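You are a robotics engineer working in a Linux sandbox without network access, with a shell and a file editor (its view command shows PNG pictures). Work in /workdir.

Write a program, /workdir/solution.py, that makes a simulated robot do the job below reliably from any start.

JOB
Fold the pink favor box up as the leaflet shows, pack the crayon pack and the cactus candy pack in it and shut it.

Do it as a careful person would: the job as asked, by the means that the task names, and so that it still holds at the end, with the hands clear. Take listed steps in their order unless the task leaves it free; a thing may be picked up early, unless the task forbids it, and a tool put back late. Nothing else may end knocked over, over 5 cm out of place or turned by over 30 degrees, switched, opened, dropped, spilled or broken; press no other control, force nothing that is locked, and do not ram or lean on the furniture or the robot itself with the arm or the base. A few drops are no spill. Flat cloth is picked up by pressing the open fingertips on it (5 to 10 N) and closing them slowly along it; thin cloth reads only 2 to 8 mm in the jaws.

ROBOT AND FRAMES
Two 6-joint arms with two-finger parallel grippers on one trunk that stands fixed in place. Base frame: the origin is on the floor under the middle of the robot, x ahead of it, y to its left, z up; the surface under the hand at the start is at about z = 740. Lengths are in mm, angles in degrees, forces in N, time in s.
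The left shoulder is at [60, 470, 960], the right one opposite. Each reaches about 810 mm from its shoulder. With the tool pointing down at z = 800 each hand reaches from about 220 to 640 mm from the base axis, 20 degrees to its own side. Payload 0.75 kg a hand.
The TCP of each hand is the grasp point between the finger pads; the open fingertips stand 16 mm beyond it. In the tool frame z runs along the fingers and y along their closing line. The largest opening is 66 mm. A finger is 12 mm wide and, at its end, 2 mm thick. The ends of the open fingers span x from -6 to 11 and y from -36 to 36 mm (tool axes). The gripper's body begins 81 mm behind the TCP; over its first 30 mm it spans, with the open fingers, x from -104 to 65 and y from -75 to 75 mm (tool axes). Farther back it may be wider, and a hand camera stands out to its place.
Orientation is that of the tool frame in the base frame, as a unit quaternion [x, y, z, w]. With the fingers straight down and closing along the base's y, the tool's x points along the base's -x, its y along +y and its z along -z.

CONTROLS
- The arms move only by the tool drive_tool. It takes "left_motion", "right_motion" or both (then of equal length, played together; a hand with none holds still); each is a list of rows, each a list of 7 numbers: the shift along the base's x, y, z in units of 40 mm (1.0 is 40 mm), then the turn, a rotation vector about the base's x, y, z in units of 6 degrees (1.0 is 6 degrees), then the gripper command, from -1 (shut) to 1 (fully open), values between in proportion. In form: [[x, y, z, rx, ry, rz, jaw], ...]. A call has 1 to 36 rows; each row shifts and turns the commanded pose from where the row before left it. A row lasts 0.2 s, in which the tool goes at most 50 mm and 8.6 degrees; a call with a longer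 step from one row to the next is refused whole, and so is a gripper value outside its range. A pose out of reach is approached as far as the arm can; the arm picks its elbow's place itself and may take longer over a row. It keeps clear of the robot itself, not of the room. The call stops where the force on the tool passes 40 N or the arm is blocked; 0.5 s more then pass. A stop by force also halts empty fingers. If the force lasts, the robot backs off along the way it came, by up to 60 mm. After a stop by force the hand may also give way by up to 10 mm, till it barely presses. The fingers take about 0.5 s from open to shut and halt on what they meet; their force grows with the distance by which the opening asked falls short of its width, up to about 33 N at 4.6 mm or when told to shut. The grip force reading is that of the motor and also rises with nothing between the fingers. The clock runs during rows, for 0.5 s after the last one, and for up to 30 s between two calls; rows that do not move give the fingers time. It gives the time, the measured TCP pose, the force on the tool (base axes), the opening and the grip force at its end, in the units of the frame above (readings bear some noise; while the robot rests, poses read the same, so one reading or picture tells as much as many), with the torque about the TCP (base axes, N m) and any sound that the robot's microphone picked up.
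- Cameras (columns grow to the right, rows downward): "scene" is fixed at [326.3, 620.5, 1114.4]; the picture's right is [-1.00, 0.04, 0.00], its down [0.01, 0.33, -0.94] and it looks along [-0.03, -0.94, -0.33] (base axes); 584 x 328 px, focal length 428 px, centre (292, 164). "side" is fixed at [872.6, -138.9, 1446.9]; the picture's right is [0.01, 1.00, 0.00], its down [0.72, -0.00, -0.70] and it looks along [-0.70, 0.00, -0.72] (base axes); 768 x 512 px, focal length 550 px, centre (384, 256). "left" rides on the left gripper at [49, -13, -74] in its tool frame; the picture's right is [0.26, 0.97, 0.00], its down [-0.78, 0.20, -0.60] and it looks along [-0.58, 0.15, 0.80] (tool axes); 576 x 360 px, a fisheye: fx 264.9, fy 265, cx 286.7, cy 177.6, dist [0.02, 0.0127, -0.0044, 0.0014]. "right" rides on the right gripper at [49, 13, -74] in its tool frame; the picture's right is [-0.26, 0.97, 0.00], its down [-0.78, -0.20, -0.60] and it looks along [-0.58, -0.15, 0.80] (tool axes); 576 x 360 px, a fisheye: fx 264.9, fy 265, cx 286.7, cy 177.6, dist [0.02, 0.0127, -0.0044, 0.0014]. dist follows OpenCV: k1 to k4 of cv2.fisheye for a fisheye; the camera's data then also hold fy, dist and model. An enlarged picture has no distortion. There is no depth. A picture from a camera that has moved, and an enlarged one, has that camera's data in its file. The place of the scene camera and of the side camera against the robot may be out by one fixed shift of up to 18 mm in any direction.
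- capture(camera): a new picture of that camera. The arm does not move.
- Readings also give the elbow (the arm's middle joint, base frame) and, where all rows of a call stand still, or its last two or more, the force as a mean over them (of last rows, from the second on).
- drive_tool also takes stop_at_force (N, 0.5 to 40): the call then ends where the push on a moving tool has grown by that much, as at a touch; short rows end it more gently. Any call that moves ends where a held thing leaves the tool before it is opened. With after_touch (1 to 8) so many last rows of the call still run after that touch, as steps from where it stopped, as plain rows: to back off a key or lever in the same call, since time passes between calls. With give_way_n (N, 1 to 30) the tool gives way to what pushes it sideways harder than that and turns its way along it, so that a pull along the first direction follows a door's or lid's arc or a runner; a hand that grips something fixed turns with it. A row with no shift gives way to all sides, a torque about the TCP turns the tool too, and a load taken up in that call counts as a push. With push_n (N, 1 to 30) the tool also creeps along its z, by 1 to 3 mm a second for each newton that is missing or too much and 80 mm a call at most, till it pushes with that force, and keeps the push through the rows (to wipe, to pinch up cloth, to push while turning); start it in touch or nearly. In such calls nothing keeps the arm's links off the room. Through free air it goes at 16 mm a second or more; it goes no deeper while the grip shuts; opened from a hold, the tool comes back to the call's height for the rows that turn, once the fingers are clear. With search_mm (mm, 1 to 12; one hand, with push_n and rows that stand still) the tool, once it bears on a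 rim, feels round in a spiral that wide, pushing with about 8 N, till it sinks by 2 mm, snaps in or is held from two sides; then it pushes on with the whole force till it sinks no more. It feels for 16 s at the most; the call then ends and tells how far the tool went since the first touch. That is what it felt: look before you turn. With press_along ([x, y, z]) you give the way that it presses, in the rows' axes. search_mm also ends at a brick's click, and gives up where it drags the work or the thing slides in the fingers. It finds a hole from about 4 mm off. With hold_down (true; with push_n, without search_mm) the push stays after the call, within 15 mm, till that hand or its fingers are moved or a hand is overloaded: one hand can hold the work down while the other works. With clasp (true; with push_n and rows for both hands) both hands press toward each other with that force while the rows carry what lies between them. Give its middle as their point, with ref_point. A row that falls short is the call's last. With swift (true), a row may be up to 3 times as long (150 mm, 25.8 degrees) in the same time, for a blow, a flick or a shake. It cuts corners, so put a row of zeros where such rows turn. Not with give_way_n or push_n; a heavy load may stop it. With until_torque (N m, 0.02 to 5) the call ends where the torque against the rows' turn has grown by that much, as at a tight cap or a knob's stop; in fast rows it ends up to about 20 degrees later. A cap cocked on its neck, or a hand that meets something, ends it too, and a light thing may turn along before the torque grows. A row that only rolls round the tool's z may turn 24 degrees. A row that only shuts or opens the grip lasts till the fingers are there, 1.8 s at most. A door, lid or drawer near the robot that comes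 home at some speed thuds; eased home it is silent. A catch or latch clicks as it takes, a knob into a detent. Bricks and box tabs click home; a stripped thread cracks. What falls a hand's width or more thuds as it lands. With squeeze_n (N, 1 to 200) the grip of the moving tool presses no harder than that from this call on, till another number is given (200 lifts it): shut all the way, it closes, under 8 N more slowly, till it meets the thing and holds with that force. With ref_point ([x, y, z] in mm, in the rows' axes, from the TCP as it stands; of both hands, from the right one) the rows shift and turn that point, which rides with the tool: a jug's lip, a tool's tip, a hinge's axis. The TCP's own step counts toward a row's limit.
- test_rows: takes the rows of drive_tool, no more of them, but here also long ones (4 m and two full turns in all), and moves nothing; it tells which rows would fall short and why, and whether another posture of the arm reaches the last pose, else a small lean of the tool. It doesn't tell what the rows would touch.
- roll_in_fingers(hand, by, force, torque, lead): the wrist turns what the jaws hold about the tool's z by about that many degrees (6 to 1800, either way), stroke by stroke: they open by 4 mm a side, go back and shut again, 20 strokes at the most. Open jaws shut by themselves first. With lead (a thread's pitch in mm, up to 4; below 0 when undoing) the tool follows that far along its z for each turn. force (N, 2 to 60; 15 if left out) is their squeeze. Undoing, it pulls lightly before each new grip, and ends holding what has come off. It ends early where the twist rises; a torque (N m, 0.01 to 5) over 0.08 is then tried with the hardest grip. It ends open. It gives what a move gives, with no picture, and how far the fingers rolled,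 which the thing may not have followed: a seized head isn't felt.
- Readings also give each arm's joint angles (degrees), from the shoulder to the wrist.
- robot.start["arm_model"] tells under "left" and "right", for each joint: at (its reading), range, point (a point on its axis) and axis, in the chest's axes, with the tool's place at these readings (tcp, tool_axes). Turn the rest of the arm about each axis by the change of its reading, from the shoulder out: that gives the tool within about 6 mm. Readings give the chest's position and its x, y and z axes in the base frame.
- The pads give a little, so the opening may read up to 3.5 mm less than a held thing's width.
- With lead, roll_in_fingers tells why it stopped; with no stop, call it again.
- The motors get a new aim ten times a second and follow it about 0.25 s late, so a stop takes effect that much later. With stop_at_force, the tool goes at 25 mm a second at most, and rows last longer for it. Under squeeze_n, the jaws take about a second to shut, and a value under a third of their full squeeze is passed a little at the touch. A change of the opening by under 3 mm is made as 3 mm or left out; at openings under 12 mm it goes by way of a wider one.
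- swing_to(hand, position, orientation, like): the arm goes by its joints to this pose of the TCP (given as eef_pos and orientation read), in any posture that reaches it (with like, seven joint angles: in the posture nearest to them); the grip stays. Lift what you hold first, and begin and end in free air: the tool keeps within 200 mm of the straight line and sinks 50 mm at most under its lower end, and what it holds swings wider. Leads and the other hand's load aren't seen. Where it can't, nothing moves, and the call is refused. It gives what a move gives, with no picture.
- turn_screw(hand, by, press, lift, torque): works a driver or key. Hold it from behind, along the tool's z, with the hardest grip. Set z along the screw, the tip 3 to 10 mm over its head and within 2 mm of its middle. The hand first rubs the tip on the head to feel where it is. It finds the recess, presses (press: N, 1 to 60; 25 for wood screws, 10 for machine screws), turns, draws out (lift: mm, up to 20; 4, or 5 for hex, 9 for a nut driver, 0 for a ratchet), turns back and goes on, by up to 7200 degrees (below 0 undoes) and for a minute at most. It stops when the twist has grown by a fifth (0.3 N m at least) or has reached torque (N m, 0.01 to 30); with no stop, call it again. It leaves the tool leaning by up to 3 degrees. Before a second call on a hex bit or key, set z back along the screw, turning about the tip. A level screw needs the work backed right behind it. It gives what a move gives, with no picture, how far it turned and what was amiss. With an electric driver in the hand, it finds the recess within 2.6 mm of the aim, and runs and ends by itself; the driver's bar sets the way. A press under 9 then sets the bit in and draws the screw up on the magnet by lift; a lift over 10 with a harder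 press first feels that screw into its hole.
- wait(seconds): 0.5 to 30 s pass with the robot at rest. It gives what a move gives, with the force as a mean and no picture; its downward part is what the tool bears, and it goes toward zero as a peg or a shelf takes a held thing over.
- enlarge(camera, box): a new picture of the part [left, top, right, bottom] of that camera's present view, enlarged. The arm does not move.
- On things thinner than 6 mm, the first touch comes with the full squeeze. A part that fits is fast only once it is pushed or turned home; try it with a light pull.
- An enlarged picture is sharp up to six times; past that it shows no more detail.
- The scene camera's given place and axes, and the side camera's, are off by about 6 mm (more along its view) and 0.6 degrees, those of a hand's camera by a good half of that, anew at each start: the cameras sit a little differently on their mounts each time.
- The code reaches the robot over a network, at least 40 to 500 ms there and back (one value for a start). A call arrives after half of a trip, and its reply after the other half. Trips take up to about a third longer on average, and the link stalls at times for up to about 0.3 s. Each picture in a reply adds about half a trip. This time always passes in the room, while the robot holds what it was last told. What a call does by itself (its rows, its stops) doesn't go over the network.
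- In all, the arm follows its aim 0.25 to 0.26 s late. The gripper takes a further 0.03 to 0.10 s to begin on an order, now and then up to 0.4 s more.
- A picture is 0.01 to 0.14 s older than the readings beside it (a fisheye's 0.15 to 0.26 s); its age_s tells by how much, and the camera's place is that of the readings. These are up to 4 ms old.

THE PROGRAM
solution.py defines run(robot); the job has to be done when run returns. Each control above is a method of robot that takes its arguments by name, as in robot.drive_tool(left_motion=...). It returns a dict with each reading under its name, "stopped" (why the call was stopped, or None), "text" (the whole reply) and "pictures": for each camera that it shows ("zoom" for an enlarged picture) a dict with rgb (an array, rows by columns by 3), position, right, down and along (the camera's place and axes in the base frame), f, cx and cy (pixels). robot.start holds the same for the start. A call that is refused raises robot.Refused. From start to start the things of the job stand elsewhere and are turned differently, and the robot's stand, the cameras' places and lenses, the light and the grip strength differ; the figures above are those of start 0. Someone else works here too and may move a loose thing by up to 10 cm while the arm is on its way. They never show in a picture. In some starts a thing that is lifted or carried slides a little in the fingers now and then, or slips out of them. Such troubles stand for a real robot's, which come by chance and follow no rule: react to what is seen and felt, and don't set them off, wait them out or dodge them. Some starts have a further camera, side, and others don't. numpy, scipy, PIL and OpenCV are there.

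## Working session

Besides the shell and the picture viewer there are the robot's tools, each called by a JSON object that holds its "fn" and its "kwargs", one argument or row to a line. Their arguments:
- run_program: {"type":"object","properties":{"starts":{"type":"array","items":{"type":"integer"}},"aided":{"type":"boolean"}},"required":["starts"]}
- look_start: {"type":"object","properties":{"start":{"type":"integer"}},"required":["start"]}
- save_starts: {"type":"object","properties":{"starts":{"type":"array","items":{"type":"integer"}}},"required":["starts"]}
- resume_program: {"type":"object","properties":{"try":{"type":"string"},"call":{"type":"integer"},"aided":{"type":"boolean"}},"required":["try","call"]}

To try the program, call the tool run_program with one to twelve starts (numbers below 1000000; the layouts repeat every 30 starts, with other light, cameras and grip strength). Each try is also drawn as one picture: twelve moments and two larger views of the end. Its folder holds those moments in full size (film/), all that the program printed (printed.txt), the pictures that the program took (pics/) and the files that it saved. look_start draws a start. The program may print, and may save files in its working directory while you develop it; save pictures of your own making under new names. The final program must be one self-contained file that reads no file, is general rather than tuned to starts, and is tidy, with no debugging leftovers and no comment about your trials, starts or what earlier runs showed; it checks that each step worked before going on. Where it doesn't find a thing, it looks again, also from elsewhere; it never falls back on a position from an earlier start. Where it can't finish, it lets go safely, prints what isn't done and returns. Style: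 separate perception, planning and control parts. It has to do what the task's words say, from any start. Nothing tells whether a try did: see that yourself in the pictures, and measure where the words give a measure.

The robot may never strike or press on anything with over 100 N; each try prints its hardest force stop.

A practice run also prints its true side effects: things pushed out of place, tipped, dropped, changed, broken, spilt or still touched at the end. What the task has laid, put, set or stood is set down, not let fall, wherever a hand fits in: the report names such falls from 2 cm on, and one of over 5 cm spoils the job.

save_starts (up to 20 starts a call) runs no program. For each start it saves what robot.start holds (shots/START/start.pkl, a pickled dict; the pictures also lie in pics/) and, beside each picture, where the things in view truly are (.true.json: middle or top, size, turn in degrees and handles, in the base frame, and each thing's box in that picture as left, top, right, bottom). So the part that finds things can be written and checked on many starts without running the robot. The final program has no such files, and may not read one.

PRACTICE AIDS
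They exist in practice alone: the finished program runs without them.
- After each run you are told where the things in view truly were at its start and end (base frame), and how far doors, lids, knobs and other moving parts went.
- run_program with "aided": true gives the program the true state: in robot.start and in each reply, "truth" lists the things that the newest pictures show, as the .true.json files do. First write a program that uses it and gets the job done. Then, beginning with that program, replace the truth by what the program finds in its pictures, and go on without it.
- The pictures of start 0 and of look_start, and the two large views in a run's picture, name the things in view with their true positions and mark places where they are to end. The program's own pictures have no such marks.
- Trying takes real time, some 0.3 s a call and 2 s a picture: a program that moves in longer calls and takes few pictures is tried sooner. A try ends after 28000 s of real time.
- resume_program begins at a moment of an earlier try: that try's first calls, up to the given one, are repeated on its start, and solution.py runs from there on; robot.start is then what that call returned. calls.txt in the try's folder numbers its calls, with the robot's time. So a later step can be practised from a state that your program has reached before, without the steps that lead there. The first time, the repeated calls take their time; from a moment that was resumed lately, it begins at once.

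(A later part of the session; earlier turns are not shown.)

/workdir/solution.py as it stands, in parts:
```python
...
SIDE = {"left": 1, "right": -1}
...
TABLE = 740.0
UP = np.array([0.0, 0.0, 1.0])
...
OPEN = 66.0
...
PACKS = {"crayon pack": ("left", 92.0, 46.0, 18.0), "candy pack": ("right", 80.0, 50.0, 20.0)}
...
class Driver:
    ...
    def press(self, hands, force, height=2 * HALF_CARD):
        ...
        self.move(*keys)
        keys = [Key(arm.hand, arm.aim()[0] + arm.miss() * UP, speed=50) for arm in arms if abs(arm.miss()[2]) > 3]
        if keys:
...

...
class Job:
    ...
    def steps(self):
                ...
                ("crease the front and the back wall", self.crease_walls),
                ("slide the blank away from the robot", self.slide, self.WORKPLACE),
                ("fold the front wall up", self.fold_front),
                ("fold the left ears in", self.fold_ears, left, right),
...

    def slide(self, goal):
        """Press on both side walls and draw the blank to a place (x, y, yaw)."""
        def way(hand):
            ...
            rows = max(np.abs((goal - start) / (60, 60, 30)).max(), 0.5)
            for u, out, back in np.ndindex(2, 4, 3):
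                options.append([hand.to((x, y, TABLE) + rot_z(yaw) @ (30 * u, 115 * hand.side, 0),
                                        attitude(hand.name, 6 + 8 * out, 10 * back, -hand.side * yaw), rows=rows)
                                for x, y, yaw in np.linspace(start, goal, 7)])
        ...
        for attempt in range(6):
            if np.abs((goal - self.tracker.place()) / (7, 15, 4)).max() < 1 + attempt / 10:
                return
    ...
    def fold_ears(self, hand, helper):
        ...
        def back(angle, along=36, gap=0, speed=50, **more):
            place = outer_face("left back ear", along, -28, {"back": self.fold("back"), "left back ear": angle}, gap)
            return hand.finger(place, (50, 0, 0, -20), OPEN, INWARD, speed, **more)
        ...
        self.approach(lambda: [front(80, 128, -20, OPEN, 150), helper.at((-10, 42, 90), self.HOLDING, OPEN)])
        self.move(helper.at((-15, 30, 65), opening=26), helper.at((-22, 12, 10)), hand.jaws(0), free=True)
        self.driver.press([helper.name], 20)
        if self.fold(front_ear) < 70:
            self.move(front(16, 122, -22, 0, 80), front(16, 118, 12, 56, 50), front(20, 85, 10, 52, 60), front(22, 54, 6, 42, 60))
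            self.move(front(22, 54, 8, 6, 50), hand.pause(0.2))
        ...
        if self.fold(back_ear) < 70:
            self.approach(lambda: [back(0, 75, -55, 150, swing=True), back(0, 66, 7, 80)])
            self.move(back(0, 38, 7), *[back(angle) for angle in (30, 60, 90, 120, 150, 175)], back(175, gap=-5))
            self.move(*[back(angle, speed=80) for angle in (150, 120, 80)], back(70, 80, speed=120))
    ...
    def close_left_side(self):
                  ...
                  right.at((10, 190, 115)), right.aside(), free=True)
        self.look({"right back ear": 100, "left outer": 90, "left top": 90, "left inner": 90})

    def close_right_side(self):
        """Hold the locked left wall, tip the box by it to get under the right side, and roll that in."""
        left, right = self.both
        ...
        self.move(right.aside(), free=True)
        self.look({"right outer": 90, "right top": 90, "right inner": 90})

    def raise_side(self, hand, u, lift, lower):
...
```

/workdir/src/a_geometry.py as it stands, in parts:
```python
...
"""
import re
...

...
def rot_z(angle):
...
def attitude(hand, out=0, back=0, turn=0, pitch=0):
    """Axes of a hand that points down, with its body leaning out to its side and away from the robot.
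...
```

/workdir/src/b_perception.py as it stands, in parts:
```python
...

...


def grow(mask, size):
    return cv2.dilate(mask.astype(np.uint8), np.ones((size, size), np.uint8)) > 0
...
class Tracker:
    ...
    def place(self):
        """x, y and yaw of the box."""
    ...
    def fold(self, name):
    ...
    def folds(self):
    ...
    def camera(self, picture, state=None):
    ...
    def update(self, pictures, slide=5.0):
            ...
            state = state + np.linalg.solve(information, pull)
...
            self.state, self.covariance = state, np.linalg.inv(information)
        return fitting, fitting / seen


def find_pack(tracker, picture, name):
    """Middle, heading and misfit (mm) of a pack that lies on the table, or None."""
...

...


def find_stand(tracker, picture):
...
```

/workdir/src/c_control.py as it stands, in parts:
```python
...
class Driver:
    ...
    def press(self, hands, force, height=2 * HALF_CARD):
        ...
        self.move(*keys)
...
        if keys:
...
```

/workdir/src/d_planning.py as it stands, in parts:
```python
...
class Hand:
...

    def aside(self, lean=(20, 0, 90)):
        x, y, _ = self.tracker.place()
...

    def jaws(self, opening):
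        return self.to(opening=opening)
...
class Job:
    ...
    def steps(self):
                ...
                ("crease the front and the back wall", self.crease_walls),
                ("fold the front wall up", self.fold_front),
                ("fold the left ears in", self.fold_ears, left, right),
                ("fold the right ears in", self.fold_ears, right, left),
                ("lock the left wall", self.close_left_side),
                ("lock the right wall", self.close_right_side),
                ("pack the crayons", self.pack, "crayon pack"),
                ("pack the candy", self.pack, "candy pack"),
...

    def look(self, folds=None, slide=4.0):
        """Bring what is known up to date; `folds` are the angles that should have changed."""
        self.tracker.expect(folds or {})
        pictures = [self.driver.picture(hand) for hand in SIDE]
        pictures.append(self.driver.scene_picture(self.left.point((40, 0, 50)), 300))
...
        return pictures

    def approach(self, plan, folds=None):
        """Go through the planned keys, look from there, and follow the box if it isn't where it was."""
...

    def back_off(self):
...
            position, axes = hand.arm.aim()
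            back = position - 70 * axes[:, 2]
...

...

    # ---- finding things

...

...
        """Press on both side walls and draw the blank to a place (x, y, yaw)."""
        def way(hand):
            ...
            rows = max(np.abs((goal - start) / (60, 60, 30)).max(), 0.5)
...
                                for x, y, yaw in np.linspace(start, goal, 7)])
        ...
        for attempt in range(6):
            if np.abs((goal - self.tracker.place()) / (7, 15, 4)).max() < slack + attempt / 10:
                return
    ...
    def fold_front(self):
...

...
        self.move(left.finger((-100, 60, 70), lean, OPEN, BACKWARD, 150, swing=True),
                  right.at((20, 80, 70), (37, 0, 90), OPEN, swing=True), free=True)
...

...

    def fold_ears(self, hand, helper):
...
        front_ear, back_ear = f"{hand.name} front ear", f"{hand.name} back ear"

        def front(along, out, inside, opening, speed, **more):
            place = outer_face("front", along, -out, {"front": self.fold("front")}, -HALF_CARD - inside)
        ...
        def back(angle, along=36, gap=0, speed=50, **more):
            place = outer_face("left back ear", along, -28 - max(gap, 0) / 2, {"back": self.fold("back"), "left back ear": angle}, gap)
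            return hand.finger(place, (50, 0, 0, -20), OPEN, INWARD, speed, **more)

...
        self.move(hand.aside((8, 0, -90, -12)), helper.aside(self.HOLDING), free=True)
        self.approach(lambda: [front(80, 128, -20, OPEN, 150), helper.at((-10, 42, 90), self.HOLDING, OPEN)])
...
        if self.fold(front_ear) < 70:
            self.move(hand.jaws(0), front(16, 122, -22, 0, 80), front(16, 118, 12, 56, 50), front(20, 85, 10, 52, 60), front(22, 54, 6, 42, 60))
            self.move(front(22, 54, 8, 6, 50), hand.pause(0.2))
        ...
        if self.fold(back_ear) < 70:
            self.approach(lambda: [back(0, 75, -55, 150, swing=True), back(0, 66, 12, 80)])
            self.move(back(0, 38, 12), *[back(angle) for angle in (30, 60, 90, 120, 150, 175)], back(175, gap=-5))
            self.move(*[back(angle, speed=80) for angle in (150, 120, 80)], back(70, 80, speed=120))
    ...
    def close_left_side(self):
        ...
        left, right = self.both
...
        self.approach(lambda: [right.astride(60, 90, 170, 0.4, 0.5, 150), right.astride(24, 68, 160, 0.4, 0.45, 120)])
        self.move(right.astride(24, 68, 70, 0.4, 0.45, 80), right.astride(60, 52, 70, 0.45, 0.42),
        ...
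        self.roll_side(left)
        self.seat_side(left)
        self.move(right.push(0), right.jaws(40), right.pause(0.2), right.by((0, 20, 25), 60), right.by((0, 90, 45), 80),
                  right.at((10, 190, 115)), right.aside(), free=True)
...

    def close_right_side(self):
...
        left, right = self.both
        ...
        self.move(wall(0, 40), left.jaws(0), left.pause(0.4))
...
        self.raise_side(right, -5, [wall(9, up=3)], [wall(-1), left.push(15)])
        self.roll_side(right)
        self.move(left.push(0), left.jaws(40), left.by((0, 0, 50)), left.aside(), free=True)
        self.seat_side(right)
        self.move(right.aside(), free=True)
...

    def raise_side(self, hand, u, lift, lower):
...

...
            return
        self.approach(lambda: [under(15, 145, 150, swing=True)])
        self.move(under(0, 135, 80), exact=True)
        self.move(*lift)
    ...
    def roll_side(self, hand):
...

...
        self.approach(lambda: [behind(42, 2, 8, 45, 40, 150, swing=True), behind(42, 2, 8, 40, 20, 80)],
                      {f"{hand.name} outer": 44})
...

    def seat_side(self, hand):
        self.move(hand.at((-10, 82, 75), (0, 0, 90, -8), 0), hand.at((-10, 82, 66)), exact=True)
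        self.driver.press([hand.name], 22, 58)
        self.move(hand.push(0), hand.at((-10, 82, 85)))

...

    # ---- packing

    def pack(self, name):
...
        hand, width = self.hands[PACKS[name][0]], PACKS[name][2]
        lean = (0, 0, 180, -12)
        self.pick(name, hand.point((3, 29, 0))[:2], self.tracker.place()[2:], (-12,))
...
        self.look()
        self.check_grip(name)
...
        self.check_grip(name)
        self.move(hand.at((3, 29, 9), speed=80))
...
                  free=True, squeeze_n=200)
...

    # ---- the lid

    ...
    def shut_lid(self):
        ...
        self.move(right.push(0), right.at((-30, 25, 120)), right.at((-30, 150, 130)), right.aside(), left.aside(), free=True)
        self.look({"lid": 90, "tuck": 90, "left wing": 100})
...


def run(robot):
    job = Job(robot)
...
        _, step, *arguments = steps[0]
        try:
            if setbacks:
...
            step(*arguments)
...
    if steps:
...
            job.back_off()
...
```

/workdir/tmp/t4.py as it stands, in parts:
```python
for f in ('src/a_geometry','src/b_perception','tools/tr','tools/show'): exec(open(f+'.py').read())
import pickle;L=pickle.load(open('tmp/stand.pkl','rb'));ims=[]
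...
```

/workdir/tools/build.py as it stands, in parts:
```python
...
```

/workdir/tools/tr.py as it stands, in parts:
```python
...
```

```bash
cd /workdir
cat > tmp/p1.py <<'E'
import sys; sys.path.insert(0,'tools')
from ed import *
drop('about')
meth('''
    def aside(self, lean=(20, 0, 90)):
        x, y, _ = self.tracker.place()
        return self.to((np.clip(x - 10, 330, 390), y + 190 * self.side, TABLE + 115), attitude(self.name, *lean), OPEN, swing=True)
''')
rep('''        keys = [Key(arm.hand, arm.aim()[0] + arm.miss() * UP, speed=50) for arm in arms if abs(arm.miss()[2]) > 3]''',
    '''        keys = [Key(arm.hand, arm.aim()[0] + arm.miss() * UP, speed=50) for arm in arms if arm.miss()[2] < -3]''')
rep('''                ("slide the blank away from the robot", self.slide, self.WORKPLACE),\n''','')
rep('''    def slide(self, goal):''','''    def slide(self, goal, slack=1.0):''')
rep('''            for u, out, back in np.ndindex(2, 4, 3):
                options.append([hand.to((x, y, TABLE) + rot_z(yaw) @ (30 * u, 115 * hand.side, 0),
                                        attitude(hand.name, 6 + 8 * out, 10 * back, -hand.side * yaw), rows=rows)''',
'''            for u, out, back in product((0, 35, 82), (6, 14, 22, 30), (0, 10, 20)):
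                options.append([hand.to((x, y, TABLE) + rot_z(yaw) @ (u, 115 * hand.side, 0),
                                        attitude(hand.name, out, back, -hand.side * yaw), rows=rows)''')
rep('import re\n','import re\nfrom itertools import product\n')
rep('< 1 + attempt / 10:','< slack + attempt / 10:')
rep('''        self.move(left.finger((-100, 60, 70), lean''','''        self.slide(self.WORKPLACE)
        self.move(left.finger((-100, 60, 70), lean''')
meth('''
    def look(self, folds=None, slide=4.0):
        """Bring what is known up to date; `folds` are the angles that should have changed."""
        self.tracker.expect(folds or {})
        pictures = [self.driver.picture(hand) for hand in SIDE]
        pictures.append(self.driver.scene_picture(self.left.point((40, 0, 50)), 300))
        if self.tracker.update(pictures, slide)[1] < GOOD_FIT:
            raise Setback("the box does not look as it should")
        return pictures
''')
rep('''        self.state, self.covariance = state, np.linalg.inv(information)
''','''        if fitting / seen >= GOOD_FIT:
            self.state, self.covariance = state, np.linalg.inv(information)
''')
rep('''def grow(mask''','''GOOD_FIT = 0.6  # share of the seen outline that the model has to explain


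def grow(mask''')
meth('''
    def back_off(self):
        """Let go, draw the fingers out along their length and go aside; a hand that holds the box goes last."""
        for hand in sorted(self.both, key=lambda hand: hand.arm.width - hand.arm.opening > 1.2 or hand.arm.force.any()):
            if hand.arm.width - hand.arm.opening > 35:
                self.move(hand.to(np.r_[hand.arm.aim()[0][:2], TABLE + 80]), hand.at((-25, 50, 80)), hand.at((-25, 240, 80)),
                          hand.at((-25, 240, 6), speed=80))
            position, axes = hand.arm.aim()
            back = position - 70 * axes[:, 2]
            high = np.r_[back[:2], max(back[2], TABLE + 130)]
            self.move(hand.push(0), hand.jaws(min(hand.arm.width + 14, OPEN)), hand.pause(0.4), hand.to(back, speed=70),
                      hand.to(high), hand.to(hand.aside().position + 15 * UP), hand.aside(), free=True, squeeze_n=200)
''')
meth('''
    def hold_floor(self, hand):
        """Press the floor down, with a finger that keeps the front wall from tipping inward."""
        self.move(hand.at((-15, 30, 65), opening=26), hand.at((-22, 12, 10)), free=True)
        self.driver.press([hand.name], 20)
''',after='fold_front')
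rep('''        """Sweep and pinch the front ear, then scoop the back ear over.

        The helper holds the floor down, with a finger that keeps the front wall from tipping inward.
        """''','''        """Sweep and pinch the front ear, then scoop the back ear over."""''')
rep('''        self.move(helper.at((-15, 30, 65), opening=26), helper.at((-22, 12, 10)), hand.jaws(0), free=True)
        self.driver.press([helper.name], 20)
''','''        self.hold_floor(helper)
''')
rep('''            self.move(front(16, 122, -22, 0, 80), front''','''            self.move(hand.jaws(0), front(16, 122, -22, 0, 80), front''')
rep('''        self.move(hand.aside((8, 0, -90, -12)), helper''','''        self.slide(self.WORKPLACE, 2.5)
        self.move(hand.aside((8, 0, -90, -12)), helper''')
rep('''along, -28, {"back"''','''along, -28 - max(gap, 0) / 2, {"back"''')
rep('''back(0, 66, 7, 80)])
            self.move(back(0, 38, 7),''','''back(0, 66, 12, 80)])
            self.move(back(0, 38, 12),''')
rep('''        self.approach(lambda: [right.astride(60, 90, 170, 0.4, 0.5, 150),''','''        if not left.arm.force.any():
            self.approach(lambda: [left.aside(self.HOLDING), left.at((-10, 42, 90), self.HOLDING)])
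            self.hold_floor(left)
        self.approach(lambda: [right.astride(60, 90, 170, 0.4, 0.5, 150),''')
rep('''        self.look({"right back ear": 100, "left outer": 90, "left top": 90, "left inner": 90})
''','''        self.check_side(left)
''')
rep('''        self.look({"right outer": 90, "right top": 90, "right inner": 90})
''','''        self.check_side(right)
''')
rep('''        self.raise_side(right, -5,''','''        self.move(right.at((0, 150, 118), (50,), 0, swing=True), right.at((5, 106, 118)), right.at((74, 106, 118), speed=70),
                  right.pause(0.4), right.at((30, 110, 118)), right.at((15, 160, 110)), free=True)
        self.tracker.expect({"right wing": 0, "lid": -2, "right back ear": 130})
        self.raise_side(right, -5,''')
rep('''        """Hold the locked left wall, tip the box by it to get under the right side, and roll that in."""''',
'''        """Hold the locked left wall, push the pried wing back, tip the box to get under the right side, and roll that in."""''')
rep('''        self.approach(lambda: [under(15, 145, 150, swing=True)])
''','''        if self.fold(f"{hand.name} outer") > 32:
            return
        self.approach(lambda: [under(15, 145, 150, swing=True)])
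''')
rep('''        self.approach(lambda: [behind(42, 2''','''        self.driver.heard = ""
        self.approach(lambda: [behind(42, 2''')
meth('''
    def check_side(self, hand):
        self.look({f"{hand.name} {part}": 90 for part in ("outer", "top", "inner", "back ear")})
        if self.fold(f"{hand.name} outer") < 80 or self.driver.heard.count("click") < 2:
            raise Setback(f"the {hand.name} wall has not locked")
        self.tracker.expect({f"{hand.name} {part}": 90 for part in ("outer", "top", "inner", "back ear", "front ear")}, 1)
''',after='seat_side')
meth('''
    def pack(self, name):
        """Carry a pack low over the table, lift it over the wall in front of the wing and set it on the floor."""
        hand, width = self.hands[PACKS[name][0]], PACKS[name][2]
        lean = (0, 0, 180, -12)
        self.pick(name, hand.point((3, 29, 0))[:2], self.tracker.place()[2:], (-12,))
        self.move(hand.by((0, 0, 15), 60), hand.at((-15, 190, 22), lean, swing=True), free=True)
        self.look()
        self.check_grip(name)
        self.move(hand.at((-20, 150, 78), lean), hand.at((-20, 50, 78)), hand.at((3, 29, 78)), exact=True)
        self.check_grip(name)
        self.move(hand.at((3, 29, 9), speed=80))
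        self.move(hand.jaws(width + 8), hand.pause(0.4), hand.at((3, 29, 70)), hand.at((-10, 29, 100), opening=OPEN),
                  free=True, squeeze_n=200)
        pictures = self.look()
        self.move(hand.at((-20, 170, 110)), hand.aside(), free=True)
        if max(area_in_box(self.tracker, picture, name) for picture in pictures) < 1200:
            raise Setback(f"the {name} is not in the box")
''')
meth('''
def area_in_box(tracker, picture, name):
    """How much of a pack's colour (square mm) is seen between the box's walls."""
    origin, axes = tracker.box()
    eye, view, _ = tracker.camera(picture)
    grid = np.mgrid[-52:53:2, -78:79:2, 0:1].reshape(3, -1).T + PACKS[name][3] * UP
    pixels = picture.pixels((origin + grid @ axes.T - eye) @ view)
    return 4 * np.count_nonzero(map_coordinates(picture.packs[name].astype(np.uint8), pixels.T[::-1], order=0))
''','b_perception',after='find_pack')
rep('''        self.look({"lid": 90, "tuck": 90, "left wing": 100})
''','''        self.look({"lid": 90, "tuck": 90, "left wing": 100})
        if self.fold("lid") < 82:
            raise Setback("the lid does not stay shut")
''')
meth('''
    def recover(self):
        """After a setback, get clear and find out how the box is now."""
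        self.back_off()
        self.look({name: angle for name, angle in self.tracker.folds().items() if angle > 4}, slide=20)
''',after='back_off')
meth('''
def run(robot):
    job = Job(robot)
    steps, setbacks = job.steps(), []
    while steps and len(setbacks) < 5:
        _, step, *arguments = steps[0]
        try:
            if setbacks:
                job.recover()
            step(*arguments)
            steps, setbacks = steps[1:], []
        except Setback as setback:
            setbacks.append(setback)
    if steps:
        with suppress(Setback):
            job.back_off()
        print(f"Gave up, as {setbacks[-1]}. Not done: {'; '.join(step[0] for step in steps)}.")
''')
rep('import re\n','import re\nfrom contextlib import suppress\n')
E
python3 tmp/p1.py && cat tools/dry2.py tools/dry_extra.py
```

```text
# kinematic dry run: dry2.py first_step last_step start [start...]
import sys,glob,os
os.environ['OMP_NUM_THREADS']='1'
G={};exec(open('/workdir/tools/geo.py').read(),G)
exec(compile(''.join(open(f).read() for f in sorted(glob.glob('/workdir/src/*.py'))),'sol','exec'));exec(open('/workdir/tools/tr.py').read())
G['PANELS']=PANELS
STAND=pickle.load(open('/workdir/tmp/stand.pkl','rb'))
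def where():
    f=sys._getframe(2)
    while f.f_code.co_name in('move','press','approach','look','_play'): f=f.f_back
    return f'{f.f_code.co_name}+{f.f_lineno-f.f_code.co_firstlineno}'
def clear(job):
    F=job.tracker.frames(job.tracker.state);H={};out={}
    for h,a in job.driver.arms.items():
        p,R=a.aim();s=SIDE[h];H[h]=G['hand'](s,p,R,a.opening)
        out[h[0]+'.reach']=603-np.linalg.norm(p-HAND*R[:,2]-shoulder(h))
        m=np.minimum(a.target-JOINT_LOW,JOINT_HIGH-a.target);out[f'{h[0]}.J{m.argmin()+1}']=m.min();out[h[0]+'.sing']=a.target[4]-8
        for n,P in H[h].items():
            if n=='tip': continue
            if n!='fing': out[f'{h[0]}.{n}/table']=P[:,2].min()-740
            out[f'{h[0]}.{n}/plate']=np.hypot(np.maximum(P[:,0]-150,0),np.maximum(P[:,2]-833,0)).min()-32
            if P[:,0].max()>500: out[f'{h[0]}.{n}/stand']=min(job.stand[np.abs(job.stand[:,1]-y)<15,0].min(initial=999)+.3*(z-740)-x for x,y,z in P[::9])
            for m in F:
                if n!='fing' and (F[m][0][2]>742 or abs(F[m][1][2,2])<.999): out[f'{h[0]}.{n}/{m}']=G['pdist'](m,F[m],P[::3])
    for n,P in H['left'].items():
        T=cKDTree(P)
        for m,Q in H['right'].items(): out[f'l.{n}|r.{m}']=T.query(Q[::2],distance_upper_bound=40)[0].min()-6
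    return out
ROWS=[0]
def play(s,paths,options):
    W={};n=max(map(len,paths.values()));ROWS[0]+=n+4
    for i in range(n):
        for h,P in paths.items():
            a=s.arms[h];q=a.target;a.row(*P[min(i,len(P)-1)]);a.joints=a.target;a.width=max(a.opening,6)
            if np.abs(q-a.target).max()>25: W[h[0]+'.jump']=-np.abs(q-a.target).max()
        if i%2==0 and i<n-2 or i==n-1:
            for k,d in clear(job).items(): W[k]=min(W.get(k,99),d)
    bad=' '.join(f'{k}={d:.0f}' for k,d in sorted(W.items(),key=lambda x:x[1])[:5] if d<7)
    if bad: print(' ',where(),bad)
Driver._play=play; Driver.picture=lambda s,h,*a:type('P',(),dict(camera=h)); Arm.learn=lambda s:0
Job.look=lambda s,folds=None,**k:s.tracker.expect(folds or {}) or []
Job.check_grip=lambda *a:0
Tracker.sight_fingers=Tracker.find_blank=lambda *a:True
Tracker.update=lambda *a,**k:(2000,1)
exec(open('/workdir/tools/dry_extra.py').read())
for st in map(int,sys.argv[3:]):
    T=truth(st);job=Job(type('R',(),dict(start=start(st))));b=T['pink favor box'];job.tracker.state[[0,1,5]]=*b['centre'][:2],b['yaw']+90
    find_stand=lambda *a:STAND[st][::3];PK={n:(np.array(T[m]['centre'][:2]),T[m]['yaw']) for n,m in zip(PACKS,('crayon pack','cactus candy pack'))}
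    Job.spot=lambda s,n,*a:s.packs.update({n:PK[n]}) or True
    print('start',st);ROWS[0]=0
    for i,(w,f,*a) in enumerate(job.steps()[:int(sys.argv[2])+1]):
        c0=clear
        if i<int(sys.argv[1]): clear=lambda j:{}
        f(*a);clear=c0;PK.update(job.packs)
    print('  t',ROWS[0]//5)
```

```bash
cd /workdir; cat > tmp/p2.py <<'E'
import sys; sys.path.insert(0,'tools')
from ed import *
rep('''                ("lock the left wall", self.close_left_side),
                ("lock the right wall", self.close_right_side),
''','''                ("roll the left wall in", self.close_left_side),
                ("press the left wall's tabs home", self.seat_side, left),
                ("roll the right wall in", self.close_right_side),
                ("press the right wall's tabs home", self.seat_side, right),
''')
rep('''        self.seat_side(left)\n''','')
rep('''        self.move(left.push(0), left.jaws(40), left.by((0, 0, 50)), left.aside(), free=True)
        self.seat_side(right)
        self.move(right.aside(), free=True)
''','''        self.move(left.push(0), left.jaws(40), left.by((0, 0, 50)), left.aside(), free=True)
''')
meth('''
    def check_side(self, hand):
        self.look({f"{hand.name} {part}": 90 for part in ("outer", "top", "inner")})
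        if self.fold(f"{hand.name} outer") < 80:
            raise Setback(f"the {hand.name} wall has sprung open")
''')
meth('''
    def seat_side(self, hand):
        lean = (0, 0, 180, -10)
        self.move(hand.at((-10, 82, 80), lean, 0, swing=True), hand.at((-10, 82, 75), (0, 0, 90, -8)), hand.at((-10, 82, 66)), exact=True)
        self.driver.press([hand.name], 22, 58)
        self.move(hand.push(0), hand.at((-10, 82, 85)), hand.at((-10, 150, 110)), hand.aside(), free=True)
        if self.driver.heard.count("click") < 2:
            raise Setback("the tabs have not clicked")
        self.tracker.expect({f"{hand.name} {part}": 90 for part in ("outer", "top", "inner", "back ear", "front ear")}, 1)
        self.look()
''')
E
python3 tmp/p2.py; cat > tools/dry_extra.py <<'E'
area_in_box=lambda *a:4000
Driver.heard=property(lambda s:'click click',lambda s,v:0)
E
(python3 tools/dry2.py 1 2 3 > tmp/d3.txt &  python3 tools/dry2.py 5 13 10; wait; cat tmp/d3.txt) 2>&1 | cut -c1-170
```

```text
start 10
  close_left_side+7 r.rail/right wing=-1
  close_left_side+10 r.rail/right wing=1
  roll_side+14 l.rail|r.rail=1
  roll_side+15 l.rail|r.rail=5
  roll_side+17 l.rail|r.rail=6
  close_right_side+15 l.rail|r.rail=6
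Traceback (most recent call last):
  File "/workdir/tools/dry2.py", line 54, in <module>
    f(*a);clear=c0;PK.update(job.packs)
    ~^^^^
  File "sol", line 1372, in pack
ValueError: max() iterable argument is empty
start 3
  t 77
```

```bash
cd /workdir; cat > tmp/p2.py <<'E'
import sys; sys.path.insert(0,'tools')
from ed import *
rep('''        lean = (0, 0, 180, -10)
        self.move(hand.at((-10, 82, 80), lean, 0, swing=True), hand.at((-10, 82, 75), (0, 0, 90, -8)), hand.at((-10, 82, 66)), exact=True)
''','''        self.move(hand.at((-10, 83, 85), (0, 0, 90, -8), 0), hand.at((-10, 83, 66)), exact=True)
''')
E
python3 tmp/p2.py; sed -i 's/s.tracker.expect(folds or {}) or \[\]/s.tracker.expect(folds or {}) or [type("P",(),dict(camera="x"))]/' tools/dry2.py; python3 tools/dry2.py 12 13 10;  python3 tools/build.py dev 30 2
```

```text
start 10
  t 458
```

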